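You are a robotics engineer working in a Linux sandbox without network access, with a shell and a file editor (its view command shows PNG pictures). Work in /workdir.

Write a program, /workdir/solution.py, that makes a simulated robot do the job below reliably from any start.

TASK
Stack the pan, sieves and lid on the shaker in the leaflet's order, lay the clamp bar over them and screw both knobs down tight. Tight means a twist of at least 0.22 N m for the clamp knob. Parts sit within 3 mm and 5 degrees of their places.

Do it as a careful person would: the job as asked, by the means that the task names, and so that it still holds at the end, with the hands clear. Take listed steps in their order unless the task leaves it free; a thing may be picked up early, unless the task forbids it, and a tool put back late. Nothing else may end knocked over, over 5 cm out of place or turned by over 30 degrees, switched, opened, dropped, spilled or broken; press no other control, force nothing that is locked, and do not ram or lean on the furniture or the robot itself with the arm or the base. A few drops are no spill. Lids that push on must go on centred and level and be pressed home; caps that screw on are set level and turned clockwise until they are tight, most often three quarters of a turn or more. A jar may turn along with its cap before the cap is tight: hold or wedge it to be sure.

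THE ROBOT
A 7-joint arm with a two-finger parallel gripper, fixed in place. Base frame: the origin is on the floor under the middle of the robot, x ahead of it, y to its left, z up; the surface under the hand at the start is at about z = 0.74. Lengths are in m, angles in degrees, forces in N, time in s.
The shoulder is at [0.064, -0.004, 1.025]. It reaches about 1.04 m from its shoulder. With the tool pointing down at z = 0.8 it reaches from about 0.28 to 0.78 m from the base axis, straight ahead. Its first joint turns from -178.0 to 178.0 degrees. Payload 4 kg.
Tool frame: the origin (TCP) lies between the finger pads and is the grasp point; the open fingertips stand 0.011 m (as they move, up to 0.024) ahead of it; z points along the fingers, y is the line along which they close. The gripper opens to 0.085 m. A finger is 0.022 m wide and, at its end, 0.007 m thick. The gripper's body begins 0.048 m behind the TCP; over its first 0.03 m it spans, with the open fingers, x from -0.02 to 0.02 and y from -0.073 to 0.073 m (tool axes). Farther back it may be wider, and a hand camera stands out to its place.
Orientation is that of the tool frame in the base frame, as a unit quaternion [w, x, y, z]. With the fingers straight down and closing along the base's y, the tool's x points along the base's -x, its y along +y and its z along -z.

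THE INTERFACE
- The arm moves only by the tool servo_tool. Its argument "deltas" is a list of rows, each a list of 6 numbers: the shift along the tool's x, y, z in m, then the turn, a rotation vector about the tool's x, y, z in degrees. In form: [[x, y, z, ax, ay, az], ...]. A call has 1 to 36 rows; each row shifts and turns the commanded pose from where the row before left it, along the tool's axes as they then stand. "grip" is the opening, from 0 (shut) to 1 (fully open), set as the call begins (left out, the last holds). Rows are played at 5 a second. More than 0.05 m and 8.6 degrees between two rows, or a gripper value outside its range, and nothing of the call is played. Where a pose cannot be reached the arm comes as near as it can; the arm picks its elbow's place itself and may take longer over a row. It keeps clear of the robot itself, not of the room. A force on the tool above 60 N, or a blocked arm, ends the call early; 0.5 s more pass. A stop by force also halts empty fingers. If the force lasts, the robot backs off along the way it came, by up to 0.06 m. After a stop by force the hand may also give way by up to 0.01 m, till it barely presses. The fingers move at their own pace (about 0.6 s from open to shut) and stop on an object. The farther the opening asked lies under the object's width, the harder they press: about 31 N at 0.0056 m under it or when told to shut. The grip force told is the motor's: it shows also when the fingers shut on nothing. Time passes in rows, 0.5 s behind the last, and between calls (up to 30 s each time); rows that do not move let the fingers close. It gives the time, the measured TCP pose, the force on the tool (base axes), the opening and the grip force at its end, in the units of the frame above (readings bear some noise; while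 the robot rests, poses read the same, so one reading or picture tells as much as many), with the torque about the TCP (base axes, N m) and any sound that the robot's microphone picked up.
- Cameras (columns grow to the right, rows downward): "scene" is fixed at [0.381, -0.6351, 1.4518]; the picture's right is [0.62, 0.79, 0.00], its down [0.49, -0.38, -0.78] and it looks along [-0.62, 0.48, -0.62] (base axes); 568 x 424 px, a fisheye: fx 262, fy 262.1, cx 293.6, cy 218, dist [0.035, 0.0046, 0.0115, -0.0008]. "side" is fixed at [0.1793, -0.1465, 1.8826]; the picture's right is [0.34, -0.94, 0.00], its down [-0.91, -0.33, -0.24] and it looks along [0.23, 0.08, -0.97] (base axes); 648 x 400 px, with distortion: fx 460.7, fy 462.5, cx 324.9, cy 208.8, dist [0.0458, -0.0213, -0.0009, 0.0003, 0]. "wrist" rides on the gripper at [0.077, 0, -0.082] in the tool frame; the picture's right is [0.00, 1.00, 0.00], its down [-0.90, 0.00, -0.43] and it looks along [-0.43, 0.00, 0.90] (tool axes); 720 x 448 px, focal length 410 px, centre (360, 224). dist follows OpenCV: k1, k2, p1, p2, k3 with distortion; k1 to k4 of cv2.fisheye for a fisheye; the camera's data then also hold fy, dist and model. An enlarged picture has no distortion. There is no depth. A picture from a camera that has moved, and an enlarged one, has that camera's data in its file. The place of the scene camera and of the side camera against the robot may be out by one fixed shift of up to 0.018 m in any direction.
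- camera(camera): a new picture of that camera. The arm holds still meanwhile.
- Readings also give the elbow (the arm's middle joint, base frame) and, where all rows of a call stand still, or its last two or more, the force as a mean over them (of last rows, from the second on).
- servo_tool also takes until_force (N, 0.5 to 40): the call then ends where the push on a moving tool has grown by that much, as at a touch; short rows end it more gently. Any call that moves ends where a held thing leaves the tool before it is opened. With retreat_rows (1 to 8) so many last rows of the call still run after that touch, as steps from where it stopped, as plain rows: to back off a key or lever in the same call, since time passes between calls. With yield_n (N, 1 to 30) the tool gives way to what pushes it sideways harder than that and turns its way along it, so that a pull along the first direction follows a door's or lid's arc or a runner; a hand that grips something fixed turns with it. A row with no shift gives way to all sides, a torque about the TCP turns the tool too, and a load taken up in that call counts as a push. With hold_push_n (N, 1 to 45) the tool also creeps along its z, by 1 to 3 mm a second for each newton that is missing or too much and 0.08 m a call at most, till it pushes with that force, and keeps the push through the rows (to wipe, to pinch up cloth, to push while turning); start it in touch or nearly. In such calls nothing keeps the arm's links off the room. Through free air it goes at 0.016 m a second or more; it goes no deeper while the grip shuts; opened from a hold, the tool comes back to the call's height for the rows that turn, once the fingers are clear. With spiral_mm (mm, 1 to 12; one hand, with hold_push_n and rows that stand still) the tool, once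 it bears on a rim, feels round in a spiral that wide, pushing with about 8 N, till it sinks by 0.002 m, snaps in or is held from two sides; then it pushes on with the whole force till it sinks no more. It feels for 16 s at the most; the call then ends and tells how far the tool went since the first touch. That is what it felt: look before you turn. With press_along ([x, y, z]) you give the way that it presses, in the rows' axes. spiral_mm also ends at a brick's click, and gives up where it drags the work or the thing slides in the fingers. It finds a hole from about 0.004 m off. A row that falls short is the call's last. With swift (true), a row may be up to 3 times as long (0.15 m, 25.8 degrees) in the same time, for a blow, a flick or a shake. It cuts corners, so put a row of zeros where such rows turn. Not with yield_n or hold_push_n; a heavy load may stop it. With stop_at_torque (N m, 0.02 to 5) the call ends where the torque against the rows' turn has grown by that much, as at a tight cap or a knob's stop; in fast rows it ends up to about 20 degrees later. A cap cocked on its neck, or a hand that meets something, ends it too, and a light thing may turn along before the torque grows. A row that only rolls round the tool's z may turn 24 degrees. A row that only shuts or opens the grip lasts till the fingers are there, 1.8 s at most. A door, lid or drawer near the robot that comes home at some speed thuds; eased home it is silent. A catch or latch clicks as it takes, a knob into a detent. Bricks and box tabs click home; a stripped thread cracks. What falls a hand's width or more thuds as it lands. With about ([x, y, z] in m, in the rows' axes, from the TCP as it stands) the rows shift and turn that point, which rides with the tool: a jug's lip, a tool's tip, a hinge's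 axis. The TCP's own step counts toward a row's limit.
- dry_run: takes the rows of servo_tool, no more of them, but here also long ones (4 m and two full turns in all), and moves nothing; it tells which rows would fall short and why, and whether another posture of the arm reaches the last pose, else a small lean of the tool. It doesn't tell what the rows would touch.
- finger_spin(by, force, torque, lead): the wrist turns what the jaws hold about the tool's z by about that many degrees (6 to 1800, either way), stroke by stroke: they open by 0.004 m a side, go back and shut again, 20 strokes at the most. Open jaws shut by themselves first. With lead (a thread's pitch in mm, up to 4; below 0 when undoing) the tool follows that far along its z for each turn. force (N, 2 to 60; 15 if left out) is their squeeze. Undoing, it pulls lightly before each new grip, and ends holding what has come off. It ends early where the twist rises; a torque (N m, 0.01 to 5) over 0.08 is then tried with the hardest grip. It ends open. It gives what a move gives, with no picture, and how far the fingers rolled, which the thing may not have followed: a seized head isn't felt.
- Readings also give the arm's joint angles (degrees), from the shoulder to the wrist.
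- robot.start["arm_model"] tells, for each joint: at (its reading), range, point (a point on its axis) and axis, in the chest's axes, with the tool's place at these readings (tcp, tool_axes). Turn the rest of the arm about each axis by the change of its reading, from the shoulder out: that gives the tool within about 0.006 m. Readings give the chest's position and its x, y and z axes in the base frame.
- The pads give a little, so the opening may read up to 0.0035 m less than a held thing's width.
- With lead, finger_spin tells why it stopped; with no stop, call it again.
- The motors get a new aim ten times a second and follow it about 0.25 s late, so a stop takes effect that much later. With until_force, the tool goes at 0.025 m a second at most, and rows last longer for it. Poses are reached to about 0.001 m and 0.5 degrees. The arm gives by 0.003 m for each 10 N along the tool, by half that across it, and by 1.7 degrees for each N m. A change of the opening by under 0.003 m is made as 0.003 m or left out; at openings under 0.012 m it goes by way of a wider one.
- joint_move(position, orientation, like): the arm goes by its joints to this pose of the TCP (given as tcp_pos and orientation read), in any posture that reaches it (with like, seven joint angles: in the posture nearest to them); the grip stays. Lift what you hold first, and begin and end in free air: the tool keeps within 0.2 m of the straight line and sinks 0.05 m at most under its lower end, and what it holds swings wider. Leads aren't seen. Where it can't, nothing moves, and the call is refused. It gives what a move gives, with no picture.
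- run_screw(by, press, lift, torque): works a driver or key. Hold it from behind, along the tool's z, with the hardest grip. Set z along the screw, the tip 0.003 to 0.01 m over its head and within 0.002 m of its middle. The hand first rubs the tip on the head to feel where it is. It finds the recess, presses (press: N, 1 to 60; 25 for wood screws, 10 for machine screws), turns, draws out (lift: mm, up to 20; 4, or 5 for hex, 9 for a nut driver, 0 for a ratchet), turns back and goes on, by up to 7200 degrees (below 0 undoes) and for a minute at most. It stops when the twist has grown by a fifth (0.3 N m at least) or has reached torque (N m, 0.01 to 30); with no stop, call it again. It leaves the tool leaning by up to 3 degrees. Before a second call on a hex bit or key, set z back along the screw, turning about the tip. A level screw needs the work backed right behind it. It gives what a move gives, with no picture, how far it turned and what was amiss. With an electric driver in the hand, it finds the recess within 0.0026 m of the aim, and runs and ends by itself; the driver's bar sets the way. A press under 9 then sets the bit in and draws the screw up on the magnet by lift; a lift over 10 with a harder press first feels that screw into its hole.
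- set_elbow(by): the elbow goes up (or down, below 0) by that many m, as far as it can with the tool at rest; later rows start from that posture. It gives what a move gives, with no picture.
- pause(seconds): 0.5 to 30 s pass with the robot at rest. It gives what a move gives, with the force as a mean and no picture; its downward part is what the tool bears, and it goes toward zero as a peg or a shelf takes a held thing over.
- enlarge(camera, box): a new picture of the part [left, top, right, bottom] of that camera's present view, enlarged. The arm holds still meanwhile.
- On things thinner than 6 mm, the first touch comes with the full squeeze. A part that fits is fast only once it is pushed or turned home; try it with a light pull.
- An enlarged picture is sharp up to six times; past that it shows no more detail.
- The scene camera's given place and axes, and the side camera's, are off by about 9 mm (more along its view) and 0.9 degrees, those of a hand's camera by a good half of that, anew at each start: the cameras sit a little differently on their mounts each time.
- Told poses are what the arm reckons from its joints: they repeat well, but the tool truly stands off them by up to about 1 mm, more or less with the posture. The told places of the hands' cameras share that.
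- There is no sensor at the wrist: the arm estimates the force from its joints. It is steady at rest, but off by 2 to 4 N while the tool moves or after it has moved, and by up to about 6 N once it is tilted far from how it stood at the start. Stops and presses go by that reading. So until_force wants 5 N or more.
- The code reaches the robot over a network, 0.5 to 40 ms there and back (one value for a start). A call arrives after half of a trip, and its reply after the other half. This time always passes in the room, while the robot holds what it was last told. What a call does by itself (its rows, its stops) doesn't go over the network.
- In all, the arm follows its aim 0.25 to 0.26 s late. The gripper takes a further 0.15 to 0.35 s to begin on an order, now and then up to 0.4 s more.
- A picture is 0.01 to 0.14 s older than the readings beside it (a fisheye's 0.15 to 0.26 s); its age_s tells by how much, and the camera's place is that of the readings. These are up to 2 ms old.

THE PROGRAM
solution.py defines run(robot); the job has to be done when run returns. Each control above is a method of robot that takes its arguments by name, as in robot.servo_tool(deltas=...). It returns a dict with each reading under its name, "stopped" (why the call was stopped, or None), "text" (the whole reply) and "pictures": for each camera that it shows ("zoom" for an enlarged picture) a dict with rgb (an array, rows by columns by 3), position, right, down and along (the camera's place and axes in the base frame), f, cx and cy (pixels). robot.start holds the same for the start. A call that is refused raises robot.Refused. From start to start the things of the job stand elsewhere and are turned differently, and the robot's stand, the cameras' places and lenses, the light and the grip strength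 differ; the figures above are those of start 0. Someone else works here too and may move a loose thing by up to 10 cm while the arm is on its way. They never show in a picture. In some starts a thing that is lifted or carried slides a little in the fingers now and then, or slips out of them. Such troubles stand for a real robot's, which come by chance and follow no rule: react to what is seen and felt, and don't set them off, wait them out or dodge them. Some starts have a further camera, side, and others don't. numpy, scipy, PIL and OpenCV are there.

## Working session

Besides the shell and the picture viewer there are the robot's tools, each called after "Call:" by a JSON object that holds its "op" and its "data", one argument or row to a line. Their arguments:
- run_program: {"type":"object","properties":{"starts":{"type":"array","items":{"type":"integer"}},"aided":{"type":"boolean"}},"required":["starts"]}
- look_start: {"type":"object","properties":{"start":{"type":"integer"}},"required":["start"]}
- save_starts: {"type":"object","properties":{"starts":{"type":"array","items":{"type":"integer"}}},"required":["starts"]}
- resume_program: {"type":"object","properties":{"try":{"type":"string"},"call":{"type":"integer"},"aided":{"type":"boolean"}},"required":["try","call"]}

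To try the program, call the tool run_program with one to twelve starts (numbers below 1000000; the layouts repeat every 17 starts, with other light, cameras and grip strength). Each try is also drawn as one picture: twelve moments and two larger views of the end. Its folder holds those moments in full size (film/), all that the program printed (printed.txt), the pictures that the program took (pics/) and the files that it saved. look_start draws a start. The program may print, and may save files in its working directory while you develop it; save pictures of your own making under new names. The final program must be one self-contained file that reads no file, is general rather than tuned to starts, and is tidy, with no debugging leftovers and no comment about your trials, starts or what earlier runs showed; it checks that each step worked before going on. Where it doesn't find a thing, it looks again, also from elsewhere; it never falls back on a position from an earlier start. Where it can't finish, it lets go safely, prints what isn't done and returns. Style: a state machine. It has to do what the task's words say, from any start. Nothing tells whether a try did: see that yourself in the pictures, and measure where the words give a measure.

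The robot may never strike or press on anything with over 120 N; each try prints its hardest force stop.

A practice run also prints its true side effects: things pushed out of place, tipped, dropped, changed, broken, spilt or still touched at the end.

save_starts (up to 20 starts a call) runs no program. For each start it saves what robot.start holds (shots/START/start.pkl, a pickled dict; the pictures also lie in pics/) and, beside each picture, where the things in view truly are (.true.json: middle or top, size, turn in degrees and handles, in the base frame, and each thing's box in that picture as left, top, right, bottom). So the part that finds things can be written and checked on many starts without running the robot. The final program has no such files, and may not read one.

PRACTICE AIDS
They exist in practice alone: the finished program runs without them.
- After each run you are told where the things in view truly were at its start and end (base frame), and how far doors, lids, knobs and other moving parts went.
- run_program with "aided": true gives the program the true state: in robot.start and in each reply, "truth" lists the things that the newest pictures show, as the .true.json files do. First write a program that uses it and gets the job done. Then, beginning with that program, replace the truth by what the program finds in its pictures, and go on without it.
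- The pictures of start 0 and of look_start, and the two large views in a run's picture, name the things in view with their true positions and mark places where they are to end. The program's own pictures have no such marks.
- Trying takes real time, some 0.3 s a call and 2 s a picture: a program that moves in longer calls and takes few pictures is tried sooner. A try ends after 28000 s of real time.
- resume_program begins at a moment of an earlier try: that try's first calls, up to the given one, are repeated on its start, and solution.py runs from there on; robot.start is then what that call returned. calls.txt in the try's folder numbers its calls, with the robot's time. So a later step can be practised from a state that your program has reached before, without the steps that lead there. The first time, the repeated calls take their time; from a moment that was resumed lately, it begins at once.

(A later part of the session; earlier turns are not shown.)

```bash
cd /workdir && wc -l src/*.py dev/foot.py && cat mk.sh && cat src/a_base.py
```

```text
  120 src/a_base.py
  288 src/b_view.py
  272 src/c_find.py
  183 src/d_plan.py
   64 src/e_arm.py
  307 src/f_job.py
   47 dev/foot.py
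 1281 total
#!/bin/bash
cd /workdir
if [ "$1" = final ]; then cat src/*.py > solution.py; else cat src/*.py dev/foot.py > solution.py; fi
python3 -m py_compile solution.py && wc -l solution.py
"""Builds the sieve stack on the shaker, lays the clamp bar over it and screws both knobs tight.

Everything is found with the wrist camera, whose mount is calibrated first on the bench's grain
and on the fingertips. Lengths are in m and angles in degrees. A pose is [x, y, z, heading, lean,
cant]; with all three angles at zero, the z axis of a part points up and that of the tool down.
"""
from dataclasses import dataclass, replace
from enum import Enum, auto
from functools import lru_cache

import cv2
import numpy as np
from scipy.optimize import least_squares, linear_sum_assignment
from scipy.spatial import ConvexHull
from scipy.spatial.transform import Rotation

# Sizes of the parts. Heights count from a part's foot.
RIM_OUT, RIM_IN, MESH_RADIUS = 0.040, 0.038, 0.0337
SIEVE_HIGH, SIEVE_FOOT, MESH_HIGH = 0.025, 0.007, 0.0076
LID_DISC, LID_HIGH, LID_GRIP = 0.0085, 0.028, 0.009
BAR_HALF, BAR_HIGH, BAR_HOLE, BAR_EYE = np.array([0.095, 0.016]), 0.012, 0.0052, 0.011
KNOB_HIGH, KNOB_HUB, KNOB_RADIUS, KNOB_LOBE, KNOB_BORE, KNOB_BRASS = 0.0213, 0.007, 0.0157, 0.0012, 0.0042, 0.0062
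# Sizes of the shaker and the leaflet. Heights count from the bench.
PLATE_HALF, PLATE, SEAT_TOP, SEAT_IN, SEAT_OUT = np.array([0.09, 0.055]), 0.056, 0.0605, 0.0375, 0.0436
ROD_SPAN, ROD_RADIUS, ROD_TOP, COLLAR_RADIUS, COLLAR_TOP = 0.075, 0.004, 0.237, 0.009, 0.211
LEAFLET_WIDE, LEAFLET_LONG, LEAFLET_SLOPE, LEAFLET_DEEP = 0.42, 0.303, 60.0, 0.195
BENCH_ABOUT, WORK_AREA = 0.74, np.array([[0.1, -0.8], [1.05, 0.7]])

# Colours as log(red / green), log(blue / green) in white light.
SIEVES = {'purple': (0.35, 0.56), 'blue': (-0.28, 0.54), 'green': (-0.55, -0.49), 'yellow': (0.22, -1.24),
          'orange': (0.72, -0.69), 'red': (1.05, -0.15), 'white': (0.0, 0.0)}
WOOD, TEAL, BRASS = np.float32([0.11, -0.24]), np.float32([-0.47, 0.08]), np.float32([0.2, -0.8])
TOOL_DOWN = np.diag([1.0, -1.0, -1.0])
UP = np.array([0.0, 0.0, 1.0])


# ---------------------------------------------------------------- geometry

def wrap(angle, period=360.0):
    return (angle + period / 2) % period - period / 2


def turn(heading, lean=0.0, cant=0.0):
    h, l, c = np.radians([heading, -lean, cant])
    ch, sh, cl, sl, cc, sc = np.cos(h), np.sin(h), np.cos(l), np.sin(l), np.cos(c), np.sin(c)
    return np.array([[ch * cl, ch * sl * sc - sh * cc, ch * sl * cc + sh * sc],
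                     [sh * cl, sh * sl * sc + ch * cc, sh * sl * cc - ch * sc],
                     [-sl, cl * sc, cl * cc]])


def frame(pose):
    """The 4 x 4 matrix of a pose."""
    matrix = np.eye(4)
    matrix[:3, :3], matrix[:3, 3] = turn(*pose[3:]), pose[:3]
    return matrix


def pose_of(matrix):
    heading, pitch, cant = Rotation.from_matrix(matrix[:3, :3]).as_euler('ZYX', degrees=True)
    return np.r_[matrix[:3, 3], heading, -pitch, cant]


def carried(matrix, points):
    return np.asarray(points) @ matrix[:3, :3].T + matrix[:3, 3]


def local(matrix, points):
    return (np.asarray(points) - matrix[:3, 3]) @ matrix[:3, :3]


def raised(pose, by):
    return np.asarray(pose, float) + [0, 0, by, 0, 0, 0]


def tilt_of(pose):
    return np.degrees(np.arccos(np.clip(turn(*pose[3:])[2, 2], -1, 1)))


def circle(radius, height=0.0, centre=(0.0, 0.0), count=60):
    """Points of a level circle, their tangents and their outward directions."""
    angle = np.arange(count) * 2 * np.pi / count
    out = np.stack([np.cos(angle), np.sin(angle), np.zeros(count)], 1)
    return radius * out + [*centre, height], np.cross(UP, out), out


def segment(start, end, count=12):
    """Points of a straight edge, clear of its ends, and their tangents."""
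    start, end = np.asarray(start, float), np.asarray(end, float)
    points = start + np.linspace(0.08, 0.92, count)[:, None] * (end - start)
    return points, np.tile((end - start) / np.linalg.norm(end - start), (count, 1))


def corners(xs, ys, zs):
    return np.array([[x, y, z] for x in xs for y in ys for z in zs])


def prism(radius, low, high, centre=(0.0, 0.0)):
    """The corners of a twelve-sided prism round an upright cylinder."""
    return np.concatenate([circle(1.035 * radius, height, centre, 12)[0] for height in (low, high)])


# ---------------------------------------------------------------- the hand

def tip_depth(gap):
    """How far the fingertips stand below the TCP: they swing on links as the hand opens."""
    swing = np.arcsin(gap / 0.114 - 0.103)
    return 0.024 + 0.057 * (np.cos(swing) - 0.995)


def finger_solids(gap):
    """Corners of convex pieces that enclose the fingers, in the axes of the tool's pose."""
    tip, inner = -tip_depth(gap), gap / 2
    solids = []
    for side in (-1, 1):
        pad = corners((-0.011, 0.011), (side * inner, side * (inner + 0.007)), (tip, tip + 0.038))
        back = corners((-0.009, 0.009), (side * inner, side * (inner + 0.014)), (tip + 0.008, tip + 0.04))
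        link = np.r_[corners((-0.019, 0.019), (side * inner, side * (inner + 0.027)), (tip + 0.041,)),
                     corners((-0.019, 0.019), (side * 0.01, side * (0.066 + 0.12 * gap)), (0.058 - 0.3 * gap, 0.09))]
        solids += [pad, back, link]
    return solids
```

```bash
cd /workdir && cat src/b_view.py
```

```text
# ---------------------------------------------------------------- pictures

FINE = 0.25     # pixels between the samples across an edge


class View:
    """A wrist picture with the camera's pose; mount is its correction in the camera's own axes."""

    def __init__(self, picture, tool, gap, mount):
        self.rgb, self.tool, self.gap = picture['rgb'], tool, gap
        self.focal, self.centre = picture['f'], np.array([picture['cx'], picture['cy']])
        axes = np.array([picture['right'], picture['down'], picture['along']]).T
        self.told = np.array(picture['position']), Rotation.from_matrix(axes).as_matrix()
        self.tone = cv2.GaussianBlur(np.sqrt(self.rgb.astype(np.float32)), (0, 0), 0.6)
        soft = np.log(cv2.GaussianBlur(self.rgb.astype(np.float32), (0, 0), 1.0) + 6)
        self.hue, self.light = soft[..., ::2] - soft[..., 1:2], soft.mean(2)
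        self.remount(mount)

    def remount(self, mount):
        self.eye = self.told[0] + self.told[1] @ mount[:3]
        self.axes = self.told[1] @ Rotation.from_rotvec(mount[3:6]).as_matrix()

    def pixels(self, points):
        seen = (np.asarray(points) - self.eye) @ self.axes
        return self.centre + self.focal * seen[..., :2] / np.maximum(seen[..., 2:], 1e-3)

    def on_level(self, pixels, height):
        """Where the rays through these pixels meet a level plane."""
        flat = (np.asarray(pixels, float) - self.centre) / self.focal
        rays = flat @ self.axes[:, :2].T + self.axes[:, 2]
        return self.eye + rays * ((height - self.eye[2]) / rays[..., 2:])

    def read(self, image, points):
        """An image's values where these points are seen, and zero outside the picture."""
        pixels = self.pixels(points).astype(np.float32)
        if pixels.ndim == 2:
            return cv2.remap(image, pixels[None], None, cv2.INTER_LINEAR)[0]
        return cv2.remap(image, pixels, None, cv2.INTER_LINEAR)

    def clear_of(self, solids=()):
        """A mask of the pixels that neither the fingers nor these convex solids cover."""
        mask = np.ones(self.rgb.shape[:2], np.float32)
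        fingers = [carried(self.tool, solid) for solid in finger_solids(self.gap)]
        for solid in [*fingers, *solids]:
            hull = cv2.convexHull(np.clip(self.pixels(solid), -2e4, 2e4).astype(np.int32))
            cv2.fillConvexPoly(mask, hull, 0)
        return cv2.erode(mask, np.ones((7, 7)), borderValue=0)

    def balance(self, wood):
        """Takes the light's colour out of the hue, and measures lightness against the bench's."""
        self.bench = (np.linalg.norm((self.hue - wood) * [2, 1], axis=2) < 0.17).astype(np.float32)
        self.hue = self.hue - wood + WOOD
        lit = self.light[(self.bench > 0) & (self.clear_of() > 0)]
        self.light = self.light - (np.percentile(lit, 60) if lit.size > 5000 else np.percentile(self.light, 70))

    def like(self, colour):
        """From 0 to 1 for each pixel: how near it is to this colour."""
        return np.exp(-(colour_miss(self.hue, colour) / 0.15) ** 2)


def colour_miss(hue, colour):
    """The distance of a hue from a colour, which gloss may pale and shade may deepen."""
    colour = np.float32(colour)
    depth = np.clip(hue @ colour / max(colour @ colour, 1e-6), 0.6, 1.8)
    return np.linalg.norm(hue - depth[..., None] * colour, axis=-1)


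def wood_hue(views):
    """The bench's hue in this light: the commonest warm colour in these pictures."""
    hues = np.concatenate([view.hue[::4, ::4][view.light[::4, ::4] > 4] for view in views])
    warm = hues[hues[:, 0] - hues[:, 1] > np.percentile(hues[:, 0] - hues[:, 1], 60)]
    return np.median(warm, 0).astype(np.float32)


class Chart:
    """A raster of a level plane, with rows along x, on which several views are laid over one another."""

    def __init__(self, views, masks, area, height, step=0.00125):
        self.views, self.origin, self.step = views, np.r_[area[0], height], step
        self.shape = tuple(int(count) for count in (area[1] - area[0]) / self.step)
        self.weights = [self.lay(view, mask) / (view.eye[2] - height) ** 2 for view, mask in zip(views, masks)]
        self.seen = (sum(self.weights) > 0.5).astype(np.float32)

    def lay(self, view, image):
        seen = view.axes.T @ np.column_stack([(0, self.step, 0), (self.step, 0, 0), self.origin - view.eye])
        homography = np.vstack([view.focal * seen[:2] + view.centre[:, None] * seen[2], seen[2]])
        return cv2.warpPerspective(image, homography, self.shape[::-1], flags=cv2.INTER_LINEAR | cv2.WARP_INVERSE_MAP)

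    def blend(self, layers):
        return sum(layer * weight for layer, weight in zip(layers, self.weights)) / (sum(self.weights) + 1e-3)

    def mean(self, image_of):
        return self.blend(self.lay(view, np.float32(image_of(view))) for view in self.views)

    def offsets(self, reach):
        """The x and y of the cells of a square kernel."""
        line = np.arange(-int(reach / self.step) - 1, int(reach / self.step) + 2, dtype=np.float32) * self.step
        return np.meshgrid(line, line, indexing='ij')

    def average(self, layer, kernel, weight=1.0):
        """A layer's weighted mean under a kernel round each cell; it fades where most of that is unseen."""
        kernel = np.float32(kernel) / np.sum(kernel)
        seen = np.maximum(cv2.filter2D(self.seen, -1, kernel, borderType=cv2.BORDER_CONSTANT), 0.6)
        return cv2.filter2D(layer, -1, np.float32(kernel * weight), borderType=cv2.BORDER_CONSTANT) / seen

    def in_ring(self, layer, inner, outer):
        radius = np.hypot(*self.offsets(outer))
        return self.average(layer, (radius >= inner) & (radius <= outer))

    def round_edges(self, inner, outer):
        """From 0 to 1 for each cell: how well edges run round it between these radii."""
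        slopes = []
        for view in self.views:
            tone = self.lay(view, view.tone)
            dx, dy = (cv2.Sobel(tone, -1, *order, scale=0.125) for order in ((0, 1), (1, 0)))
            xx, yy, xy = (cv2.transform(product, np.ones((1, 3))) for product in (dx * dx, dy * dy, dx * dy))
            slopes.append(np.stack([xx - yy, 2 * xy]) / (xx + yy + 0.1))
        x, y = self.offsets(outer)
        ring, angle = (np.hypot(x, y) >= inner) & (np.hypot(x, y) <= outer), 2 * np.arctan2(y, x)
        return sum(self.average(layer, ring, wave(angle)) for layer, wave in zip(self.blend(slopes), (np.cos, np.sin)))

    def peaks(self, score, least, apart):
        """The x and y of the score's summits, the highest first."""
        score, places = score.copy(), []
        while score.max() > least and len(places) < 20:
            row, column = np.unravel_index(score.argmax(), score.shape)
            places.append(self.origin[:2] + self.step * np.array([row, column]))
            cv2.circle(score, (int(column), int(row)), int(apart / self.step), 0, -1)
        return places


def edge_profiles(view, points, tangents, offsets, rising):
    """For each model point, its normal in the picture, and how sure an edge is at these offsets along it."""
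    pixels = view.pixels(points)
    along = view.pixels(points + 1e-4 * tangents) - pixels
    along /= np.linalg.norm(along, axis=1, keepdims=True) + 1e-12
    normal = along[:, ::-1] * [1, -1]
    comb = pixels[:, None] + np.r_[offsets[0] - FINE, offsets, offsets[-1] + FINE][:, None] * normal[:, None]
    tone = np.mean([cv2.remap(view.tone, (comb + shift * along[:, None]).astype(np.float32), None, cv2.INTER_CUBIC,
                              borderMode=cv2.BORDER_REPLICATE) for shift in range(-3, 4)], 0)
    slope = cv2.GaussianBlur(tone[:, 2:] - tone[:, :-2], (7, 1), 1.5) / (2 * FINE)
    strength = slope.mean(2).clip(0) * 1.7 if rising else np.linalg.norm(slope, axis=2)
    peaks = strength * (strength >= cv2.dilate(strength, np.ones((1, 7))))
    return normal, peaks ** 2 / (peaks ** 2 + 0.2 ** 2)


def blurred_edges(edges, blur):
    """For each offset, the surest edge near it, faded by its distance; and that distance in pixels."""
    shifts = np.arange(-int(2.5 * blur / FINE), int(2.5 * blur / FINE) + 1)
    padded = np.pad(edges, ((0, 0), (shifts[-1], shifts[-1])))
    near = np.lib.stride_tricks.sliding_window_view(padded, len(shifts), 1) * np.exp(-0.5 * (shifts * FINE / blur) ** 2)
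    return near.max(2), shifts[near.argmax(2)] * FINE


def best_steps(edges, slopes, taken, blurs):
    """The further steps of a pose that lay most model points on edges, and the share that they lay there.

    slopes tells how far each step moves each point along its normal. A swarm of trials is narrowed
    down over the blurs, since a plain descent would catch on a neighbouring edge.
    """
    rows, size = np.arange(len(edges)), len(taken)
    chance = np.random.default_rng(0)

    def columns(steps):
        return np.clip(np.rint(steps @ slopes.T / FINE).astype(int) + edges.shape[1] // 2, 0, edges.shape[1] - 1)

    best, scatter = np.zeros((100, size)), 2.0 * blurs[0]
    for blur in blurs:
        shape = np.linalg.cholesky(np.linalg.inv(slopes.T @ slopes / (len(edges) * scatter ** 2) + np.eye(size)))
        trials = np.r_[best, (best + chance.normal(size=(30, *best.shape)) @ shape.T).reshape(-1, size)]
        sure, pull = blurred_edges(edges, blur)
        best = trials[np.argsort(0.004 * ((trials + taken) ** 2).sum(1) - sure[rows, columns(trials)].mean(1))[:100]]
        scatter = 0.4 * blur
    steps = best[0]
    for _ in range(4):
        at = columns(steps)
        weights, aims = sure[rows, at] ** 2, (at - edges.shape[1] // 2) * FINE + pull[rows, at]
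        steps = np.linalg.solve(slopes.T * weights @ slopes + np.eye(size), slopes.T @ (weights * aims) - taken)
    return steps, sure[rows, columns(steps)].mean()


def fit_outline(views, masks, outline, pose, spread, reach, pivot=None, rising=False):
    """Fits a pose to the edges that lie within reach pixels. Returns it, and the share of points on edges.

    outline(eye) gives the points and tangents of the edges that show from a place in the thing's
    own axes. spread tells how far the pose may be off, along and about the axes of the pivot
    frame, which is its own if none is given.
    """
    pivot = frame(pose) if pivot is None else pivot
    rest, moves = np.linalg.inv(pivot) @ frame(pose), np.diag(np.asarray(spread, float))[np.flatnonzero(spread)]
    taken, share = np.zeros(len(moves)), 0.0

    def placed(steps):
        return pivot @ frame(steps @ moves) @ rest

    for blurs in (np.geomspace(max(reach / 5, 1.5), 0.8, 5), (1.0, 0.7, 0.7)):
        offsets = FINE * np.arange(-int(reach / FINE), int(reach / FINE) + 1)
        matrix, edges, slopes = placed(taken), [], []
        for view, mask in zip(views, masks):
            points, tangents = outline(local(matrix, view.eye))
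            shown = view.read(mask, carried(matrix, points)) > 0.9
            if shown.sum() >= 4:
                points, tangents = points[shown], tangents[shown] @ matrix[:3, :3].T
                normal, profiles = edge_profiles(view, carried(matrix, points), tangents, offsets, rising)
                moved = [view.pixels(carried(placed(taken + 0.01 * step), points)) for step in np.eye(len(moves))]
                slopes.append(100 * ((moved - view.pixels(carried(matrix, points))) * normal).sum(2).T)
                edges.append(profiles)
        if sum(map(len, edges)) < 20:
            return np.array(pose, float), 0.0
        steps, share = best_steps(np.concatenate(edges), np.concatenate(slopes), taken, blurs)
        taken, reach = taken + steps, 5
    return pose_of(placed(taken)), share


# ---------------------------------------------------------------- calibration

def level_grid(low, high, height, step):
    x, y = np.meshgrid(np.arange(low[0], high[0], step), np.arange(low[1], high[1], step), indexing='ij')
    return np.stack([x, y, np.full_like(x, height)], -1)


def grain_matches(views, bench, search):
    """Pairs of pixels in two views that show the same patch of the bench's grain."""
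    step, half = 0.0012, 16
    grid = level_grid((0.1, -0.8), (1.0, 0.6), bench, step)
    grains, usable, matches = [], [], []
    for view in views:
        light = view.read(np.log(view.rgb.mean(2, dtype=np.float32) + 6), grid)
        grains.append(cv2.GaussianBlur(light, (0, 0), 1.0) - cv2.GaussianBlur(light, (0, 0), 5.0))
        bare = view.read(view.bench * (view.light > -0.7), grid)
        usable.append(cv2.blur(bare, (45, 45))[48:-48:28, 48:-48:28] > 0.985)
    for i, j in zip(*np.triu_indices(len(views), 1)):
        pairs = []
        for a, b in np.argwhere(usable[i] & usable[j]) * 28 + 48:
            wide = half + search
            score = cv2.matchTemplate(grains[j][a - wide:a + wide + 1, b - wide:b + wide + 1],
                                      grains[i][a - half:a + half + 1, b - half:b + half + 1], cv2.TM_CCOEFF_NORMED)
            k, m = np.unravel_index(score.argmax(), score.shape)
            if score[k, m] > 0.7 and 0 < min(k, m) and max(k, m) < 2 * search:
                shift = [at - search + 0.5 * (line[0] - line[2]) / min(line[0] - 2 * line[1] + line[2], -1e-6)
                         for at, line in ((k, score[k - 1:k + 2, m]), (m, score[k, m - 1:m + 2]))]
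                pairs.append([views[i].pixels(grid[a, b]), views[j].pixels(grid[a, b] + step * np.r_[shift, 0])])
        if len(pairs) > 3:
            matches.append((views[i], views[j], np.array(pairs)))
    return matches


def fingertip_edges(gap):
    """The edges of the two pads that stand against the background, running with it on their left."""
    tip, edges = -tip_depth(gap), []
    for side in (-1, 1):
        y = side * gap / 2
        ends = [((0.006, y, tip), (-0.006, y, tip)), ((-0.011, y, tip + 0.008), (-0.011, y, tip + 0.024)),
                ((0.0101, y + side * 0.0055, tip + 0.0022), (0.0101, y + side * 0.0015, tip + 0.0022))]
        edges += [segment(*pair[::side], 8) for pair in ends]
    return [np.concatenate(column) for column in zip(*edges)]


def calibrate(views, mount, bench):
    """The camera's mount and the bench's height that make the views agree; None if they cannot."""
    def misses(mount, bench):
        for view in views:
            view.remount(mount)
        return np.concatenate([(one.on_level(pairs[:, 0], bench) - other.on_level(pairs[:, 1], bench))[:, :2]
                               for one, other, pairs in matches]).ravel() * 1000

    def solve(function, first):
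        return least_squares(function, first, loss='soft_l1', f_scale=0.5, x_scale=1e-3).x

    for search in (30, 4):
        matches = grain_matches(views, bench, search)
        if sum(len(match[2]) for match in matches) < 60:
            return None
        *mount, bench = solve(lambda x: np.r_[misses(x[:6], x[6]), 30 * x[:6]], np.r_[mount, bench])
        mount = np.array(mount)
        misses(mount, bench)
    view = views[-1]
    own_tone, view.tone = view.tone, np.sort([other.tone for other in views], 0)[len(views) // 2:].mean(0)
    hand, share = fit_outline([view], [np.ones_like(view.light)], lambda eye: fingertip_edges(view.gap),
                              pose_of(view.tool), [0.002, 0.002, 0.003, 0, 0, 0], 10, rising=True)
    view.tone = own_tone
    if share > 0.6:
        told = np.median([(other.tool[:3, 3] - other.told[0]) @ other.told[1] for other in views], 0)
        mount[:3] += told - (hand[:3] - view.told[0]) @ view.told[1]
        bench = solve(lambda x: misses(mount, x[0]), [bench])[0]
    return (mount, bench) if np.median(np.abs(misses(mount, bench))) < 1.5 else None
```

```bash
cd /workdir && cat src/c_find.py
```

```text
# ---------------------------------------------------------------- outlines

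def joined(*edges):
    return tuple(np.concatenate(column) for column in zip(*edges))


def arc(eye, radius, height, side=0, centre=(0.0, 0.0), count=60):
    """A level circle, or its half that faces the eye (side 1) or faces away (side -1)."""
    points, tangents, out = circle(radius, height, centre, count)
    chosen = side * ((eye - points) * out).sum(1) >= 0
    return points[chosen], tangents[chosen]


def flanks(eye, radius, low, high, centre=(0.0, 0.0), count=8):
    """The two lines in which an upright cylinder is outlined."""
    across = np.cross(UP, np.r_[eye[:2] - centre, 0])
    across *= radius / (np.linalg.norm(across) + 1e-9)
    return joined(*(segment(np.r_[centre, low] + side * across, np.r_[centre, high] + side * across, count)
                    for side in (-1, 1)))


def rectangle(half, height, count=16):
    x, y = half
    ring = [(x, y, height), (-x, y, height), (-x, -y, height), (x, -y, height)]
    return joined(*(segment(ring[i - 1], ring[i], count if i % 2 else max(4, int(count * y / x))) for i in range(4)))


def pan_outline(eye):
    return joined(arc(eye, RIM_OUT, SIEVE_HIGH - 0.001, -1, count=90), arc(eye, RIM_IN, SIEVE_HIGH, count=90),
                  arc(eye, RIM_OUT, SIEVE_FOOT - 0.0004, 1, count=90))


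def sieve_outline(eye):
    mesh, tangents = arc(eye, MESH_RADIUS, MESH_HIGH)
    at_rim = mesh + (eye - mesh) * (SIEVE_HIGH - MESH_HIGH) / (eye[2] - MESH_HIGH)
    shown = np.linalg.norm(at_rim[:, :2], axis=1) < RIM_IN - 0.002
    return joined(pan_outline(eye), (mesh[shown], tangents[shown]))


def lid_outline(eye):
    return joined(arc(eye, RIM_OUT - 0.0002, LID_DISC, -1, count=80), arc(eye, RIM_OUT, LID_DISC - 0.001, 1),
                  arc(eye, LID_GRIP - 0.0005, LID_HIGH - 0.0005, -1, count=20), arc(eye, LID_GRIP, LID_DISC, 1, count=20),
                  flanks(eye, LID_GRIP, LID_DISC, LID_HIGH, count=4))


def bar_outline(eye):
    holes = [arc(eye, BAR_HOLE, BAR_HIGH, 0, (side * ROD_SPAN, 0), 16) for side in (-1, 1)]
    return joined(rectangle(BAR_HALF, BAR_HIGH, 24), arc(eye, BAR_EYE, BAR_HIGH, count=30), *holes)


def knob_outline(eye):
    _, forward, out = circle(1.0, count=72)
    angle = 6 * np.arctan2(out[:, 1:2], out[:, :1])
    radius = KNOB_RADIUS + KNOB_LOBE * np.cos(angle)
    points, tangents = radius * out, radius * forward - 6 * KNOB_LOBE * np.sin(angle) * out
    tangents /= np.linalg.norm(tangents, axis=1, keepdims=True)
    near = ((eye - points) * np.cross(tangents, UP)).sum(1) > 0
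    points[:, 2] = np.where(near, KNOB_HUB + 0.001, KNOB_HIGH - 0.0017)
    return joined((points, tangents), arc(eye, KNOB_BORE, KNOB_HIGH, count=24), arc(eye, KNOB_BRASS, KNOB_HIGH, count=24))


def shaker_outline(eye):
    rods = [flanks(eye, ROD_RADIUS, PLATE + 0.02, ROD_TOP, (side * ROD_SPAN, 0), 16) for side in (-1, 1)]
    return joined(arc(eye, SEAT_OUT, SEAT_TOP, -1), arc(eye, SEAT_OUT, PLATE, 1), arc(eye, SEAT_IN, SEAT_TOP, 1),
                  arc(eye, SEAT_IN, PLATE, -1), rectangle(PLATE_HALF, PLATE), *rods)


def on_leaflet(across, up):
    """A point of the leaflet's face, by its shares of the width from the left and of the length from the foot."""
    slope = np.radians(LEAFLET_SLOPE)
    return np.stack([up * LEAFLET_LONG * np.cos(slope), (0.5 - across) * LEAFLET_WIDE, up * LEAFLET_LONG * np.sin(slope)], -1)


def leaflet_solid(pose):
    return carried(frame(pose), np.r_[corners((0, LEAFLET_DEEP), (-LEAFLET_WIDE / 2, LEAFLET_WIDE / 2), (0,)),
                                      [on_leaflet(0, 1), on_leaflet(1, 1)]])


def rod_solids(pose):
    return [carried(frame(pose), prism(*size, (side * ROD_SPAN, 0))) for side in (-1, 1)
            for size in ((ROD_RADIUS, PLATE, ROD_TOP), (COLLAR_RADIUS, COLLAR_TOP - 0.01, COLLAR_TOP))]


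def shaker_solids(pose):
    body = np.r_[corners((-0.1, 0.1), (-0.078, 0.078), (0, 0.04)), corners((-0.118, 0.118), (-0.055, 0.055), (0,)),
                 corners((-0.09, 0.09), (-0.055, 0.055), (SEAT_TOP,))]
    return [carried(frame(pose), body), *rod_solids(pose)]


# ---------------------------------------------------------------- the shaker and the leaflet

def find_shaker(views, bench):
    """The shaker's pose on the bench, with its x axis through the rods; None if it is not seen."""
    masks = [view.clear_of() for view in views]
    chart = Chart(views, masks, WORK_AREA, bench + SEAT_TOP - 0.002)
    light, teal = chart.mean(lambda view: view.light), chart.mean(lambda view: view.like(TEAL))
    dark = np.minimum(chart.in_ring(light, 0.02, 0.033), chart.in_ring(light, 0.047, 0.053)) - chart.in_ring(light, 0.038, 0.043)
    score = dark.clip(0, 0.5) * chart.in_ring(teal, 0.06, 0.11).clip(0, 0.2) * 10
    for place in chart.peaks(score, 0.15, 0.05):
        collars, _, out = circle(ROD_SPAN, bench + COLLAR_TOP - 0.003, place, 180)
        brass = sum(view.read(cv2.blur(view.like(BRASS) * (1 - view.bench), (11, 11)), collars) for view in views)
        x, y, _ = out[(brass + np.roll(brass, 90)).argmax()]
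        pose, share = fit_outline(views, masks, shaker_outline, [*place, bench, np.degrees(np.arctan2(y, x)), 0, 0],
                                  [0.004, 0.004, 0, 4, 0, 0], 12)
        if share > 0.4:
            return pose
    return None


def find_leaflet(views, bench):
    """The pose of the middle of the leaflet's foot, with its x axis to the back; None if it is not seen."""
    masks = [view.clear_of() for view in views]
    chart = Chart(views, masks, WORK_AREA + [[0, -0.1], [0, 0.1]], bench, 0.004)
    wood = chart.mean(lambda view: view.bench)
    paper = chart.mean(lambda view: (1 - view.bench) * (view.light > -0.45))
    x, y = chart.offsets(LEAFLET_WIDE / 2 + 0.03)
    best = 0.0, None
    for heading in np.arange(-42.0, 42.1, 1.5):
        back, across = np.tensordot(turn(heading)[:2, :2].T, [x, y], 1)
        within, foot, front = np.abs(across) < LEAFLET_WIDE / 2, (back > 0) & (back < 0.012), (back < 0) & (back > -0.015)
        beside = ~within & foot & (np.abs(across) < LEAFLET_WIDE / 2 + 0.03)
        score = (chart.average(paper, within & foot) * chart.average(wood, within & front)
                 * (1 - 0.5 * chart.average(paper, beside)) * np.cos(np.radians(heading)) ** 2)
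        if score.max() > best[0]:
            best = score.max(), np.array([*chart.peaks(score, 0.0, 2.0)[0], bench, heading, 0, 0])
    return best[1] if best[0] > 0.3 else None


def read_order(view, leaflet):
    """The sieves' colours in the order of the leaflet's panels 3 to 9; None if they are not clear."""
    across, up = np.meshgrid(np.linspace(-0.05, 0.05, 15), np.linspace(-0.04, 0.04, 11))
    panels = np.stack([on_leaflet(0.12 + 0.192 * (panel % 5) + across, 0.76 - 0.29 * (panel // 5) + up).reshape(-1, 3)
                       for panel in range(2, 2 + len(SIEVES))])
    hues = view.read(view.hue, carried(frame(leaflet), panels))
    shown = view.read(view.clear_of(), carried(frame(leaflet), panels))
    nearest = np.argmin([colour_miss(hues, colour) for colour in SIEVES.values()], 0)
    shares = np.stack([((nearest == index) * shown).mean(1) for index in range(len(SIEVES))], 1)
    rows, columns = linear_sum_assignment(shares, maximize=True)
    return [list(SIEVES)[column] for column in columns] if shares[rows, columns].min() > 0.12 else None


# ---------------------------------------------------------------- loose parts

@dataclass(frozen=True, eq=False)
class Kind:
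    """A shape of part, and how it is gripped."""
    outline: object
    solid: np.ndarray
    radius: float
    period: float       # the turn after which it looks the same; 0 if it is round
    aside: float        # from its axis to the line of the grip
    tips: float         # from its foot up to the fingertips
    width: float        # the fingers' gap when they hold it
    opening: float      # their gap when they come and go
    leans: tuple
    cants: tuple


LEANS = (0, 10, -10, 20, -20, 28, -28, 36)
SIEVE = Kind(sieve_outline, prism(RIM_OUT, 0, SIEVE_HIGH), RIM_OUT, 0, 0.0385, 0.012, 0.0035, 0.02, LEANS, (0,))
PAN = replace(SIEVE, outline=pan_outline)
LID = Kind(lid_outline, np.r_[prism(RIM_OUT, 0, LID_DISC), prism(LID_GRIP, 0, LID_HIGH)], RIM_OUT, 0,
           0.0, 0.0125, 0.018, 0.038, LEANS, (0,))
BAR = Kind(bar_outline, corners(*np.outer(BAR_HALF, (-1, 1)), (0, BAR_HIGH)), BAR_HALF[1], 180,
           0.0, 0.002, 0.032, 0.046, LEANS, (0, 5, -5, 10, -10, 15, -15))
KNOB = Kind(knob_outline, prism(KNOB_RADIUS + KNOB_LOBE, 0, KNOB_HIGH), KNOB_RADIUS + KNOB_LOBE, 60,
            0.0, 0.007, 0.0296, 0.046, (0,), (0, 5, -5, 10, -10, 15, -15, 22, -22))


@dataclass
class Sighting:
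    """A part as seen; doubts tells for each name that it may have how badly the name fits."""
    kind: Kind
    pose: np.ndarray
    share: float
    doubts: dict


def sampled(views, masks, image_of, points):
    """The median of what the views show at these points; None where too little of them is seen."""
    values = np.concatenate([view.read(image_of(view), points)[view.read(mask, points) > 0.9]
                             for view, mask in zip(views, masks)])
    return np.median(values, 0) if len(values) >= 0.25 * len(points) else None


def settle(views, masks, kind, pose):
    """Fits a part that stands about at this pose."""
    return fit_outline(views, masks, kind.outline, pose, [0.002, 0.002, 0.0005, 8 if kind.period else 0, 0, 0], 8)


def fit_held(view, kind, hold):
    """Fits a part that lies about so in the fingers: it may have slid along the pads and turned between them."""
    pinch = view.tool @ frame([0, 0, 0.006 - tip_depth(kind.width), 0, 0, 0])
    return fit_outline([view], [view.clear_of()], kind.outline, pose_of(view.tool @ hold),
                       [0.002, 0.0006, 0.002, 1.5, 3, 1.2], 24, pinch)


def sieve_doubts(views, masks, pose):
    """Tells the sieves by the wall's colour, and the pan from the white sieve by its bright, smooth floor."""
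    wall = carried(frame(pose), circle(0.0365, 0.016)[0])
    floor = carried(frame(pose), np.concatenate([circle(r, MESH_HIGH, count=20)[0] for r in (0.006, 0.012, 0.018, 0.022)]))
    hue, light = (sampled(views, masks, image_of, wall) for image_of in (lambda view: view.hue, lambda view: view.light))
    floor_light = sampled(views, masks, lambda view: view.light, floor)
    rough = sampled(views, masks, lambda view: np.abs(view.tone - cv2.GaussianBlur(view.tone, (0, 0), 2))[..., 1], floor)
    if hue is None or floor_light is None:
        return {}
    doubts = {f'{name} sieve': colour_miss(hue, colour) / 0.25 for name, colour in SIEVES.items()}
    meshed = np.clip((light - floor_light - 0.1) / 0.4, -0.6, 0.6) + np.clip(np.log(rough / 0.07) / 1.2, -0.6, 0.6)
    doubts['pan'] = doubts['white sieve'] + max(meshed, 0)
    doubts['white sieve'] += max(-meshed, 0)
    return doubts


def find_round(views, masks, area, floor):
    """Sieves, pan and lid that stand at this height."""
    found = []
    chart = Chart(views, masks, area, floor + LID_DISC)
    light = chart.mean(lambda view: view.light)
    grip = (chart.in_ring(light, 0.022, 0.036) - chart.in_ring(light, 0.0, 0.008)) / 0.5
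    for place in chart.peaks(chart.round_edges(0.0385, 0.0415) * grip.clip(0, 1), 0.35, 0.04):
        found.append(Sighting(LID, *settle(views, masks, LID, [*place, floor, 0, 0, 0]), {'lid': 0.0}))
    chart = Chart(views, masks, area, floor + SIEVE_HIGH)
    for place in chart.peaks(chart.round_edges(0.037, 0.041), 0.42, 0.04):
        pose, share = settle(views, masks, SIEVE, [*place, floor, 0, 0, 0])
        found.append(Sighting(SIEVE, pose, share, sieve_doubts(views, masks, pose)))
    return found


def find_knobs(views, masks, area, floor):
    chart = Chart(views, masks, area, floor + KNOB_HIGH)
    dark = chart.mean(lambda view: np.clip(-view.light / 0.4, 0, 1) * view.like((0, 0)))
    warm = chart.mean(lambda view: np.clip(view.hue[..., 0] - view.hue[..., 1], 0, 0.5) / 0.5)
    score = (chart.in_ring(dark, 0.008, 0.013) * (1 - chart.in_ring(dark, 0.024, 0.03))
             * np.minimum(1.5 * chart.in_ring(warm, 0.004, 0.006), 1))
    return [Sighting(KNOB, *max((settle(views, masks, KNOB, [*place, floor, heading, 0, 0]) for heading in (0, 20, 40)),
                                key=lambda fit: fit[1]), {'knob': 0.0}) for place in chart.peaks(score, 0.25, 0.025)]


def find_bars(views, masks, area, floor):
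    chart = Chart(views, masks, area, floor + BAR_HIGH - 0.002)
    teal = cv2.morphologyEx(np.uint8(chart.mean(lambda view: view.like(TEAL)) > 0.4), cv2.MORPH_OPEN, np.ones((3, 3)))
    teal = cv2.morphologyEx(teal, cv2.MORPH_CLOSE, np.ones((9, 9)))
    found = []
    for contour in cv2.findContours(teal, cv2.RETR_EXTERNAL, cv2.CHAIN_APPROX_SIMPLE)[0]:
        box = chart.origin[:2] + chart.step * cv2.boxPoints(cv2.minAreaRect(contour))[:, ::-1]
        short, long = sorted((box[1] - box[0], box[2] - box[1]), key=np.linalg.norm)
        length, heading = np.linalg.norm(long), np.degrees(np.arctan2(long[1], long[0]))
        if 0.11 < length < 0.22 and 0.022 < np.linalg.norm(short) < 0.05:
            unseen = long * (BAR_HALF[0] / length - 0.5)
            fits = [settle(views, masks, BAR, [*(box.mean(0) + side * unseen), floor, heading, 0, 0]) for side in (0, -1, 1)]
            found.append(Sighting(BAR, *max(fits, key=lambda fit: fit[1]), {'bar': 0.0}))
    return found


def on_wood(views, masks, sighting):
    """Whether a fair part of what lies round a sighting is the bench."""
    around = carried(frame(sighting.pose), circle(sighting.kind.radius + 0.018)[0])
    wood = np.concatenate([view.read(view.bench, around)[view.read(mask, around) > 0.9] for view, mask in zip(views, masks)])
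    return len(wood) > 0 and wood.mean() > 0.25


def find_parts(views, masks, area, floor):
    """All parts that stand on the bench; of two that would overlap, the one that fits better."""
    found = [sighting for finder in (find_round, find_knobs, find_bars) for sighting in finder(views, masks, area, floor)]
    kept = []
    for one in sorted(found, key=lambda sighting: -sighting.share):
        apart = all(np.linalg.norm(one.pose[:2] - other.pose[:2]) > 0.8 * (one.kind.radius + other.kind.radius) for other in kept)
        if apart and one.share > 0.35 and on_wood(views, masks, one):
            kept.append(one)
    return kept
```

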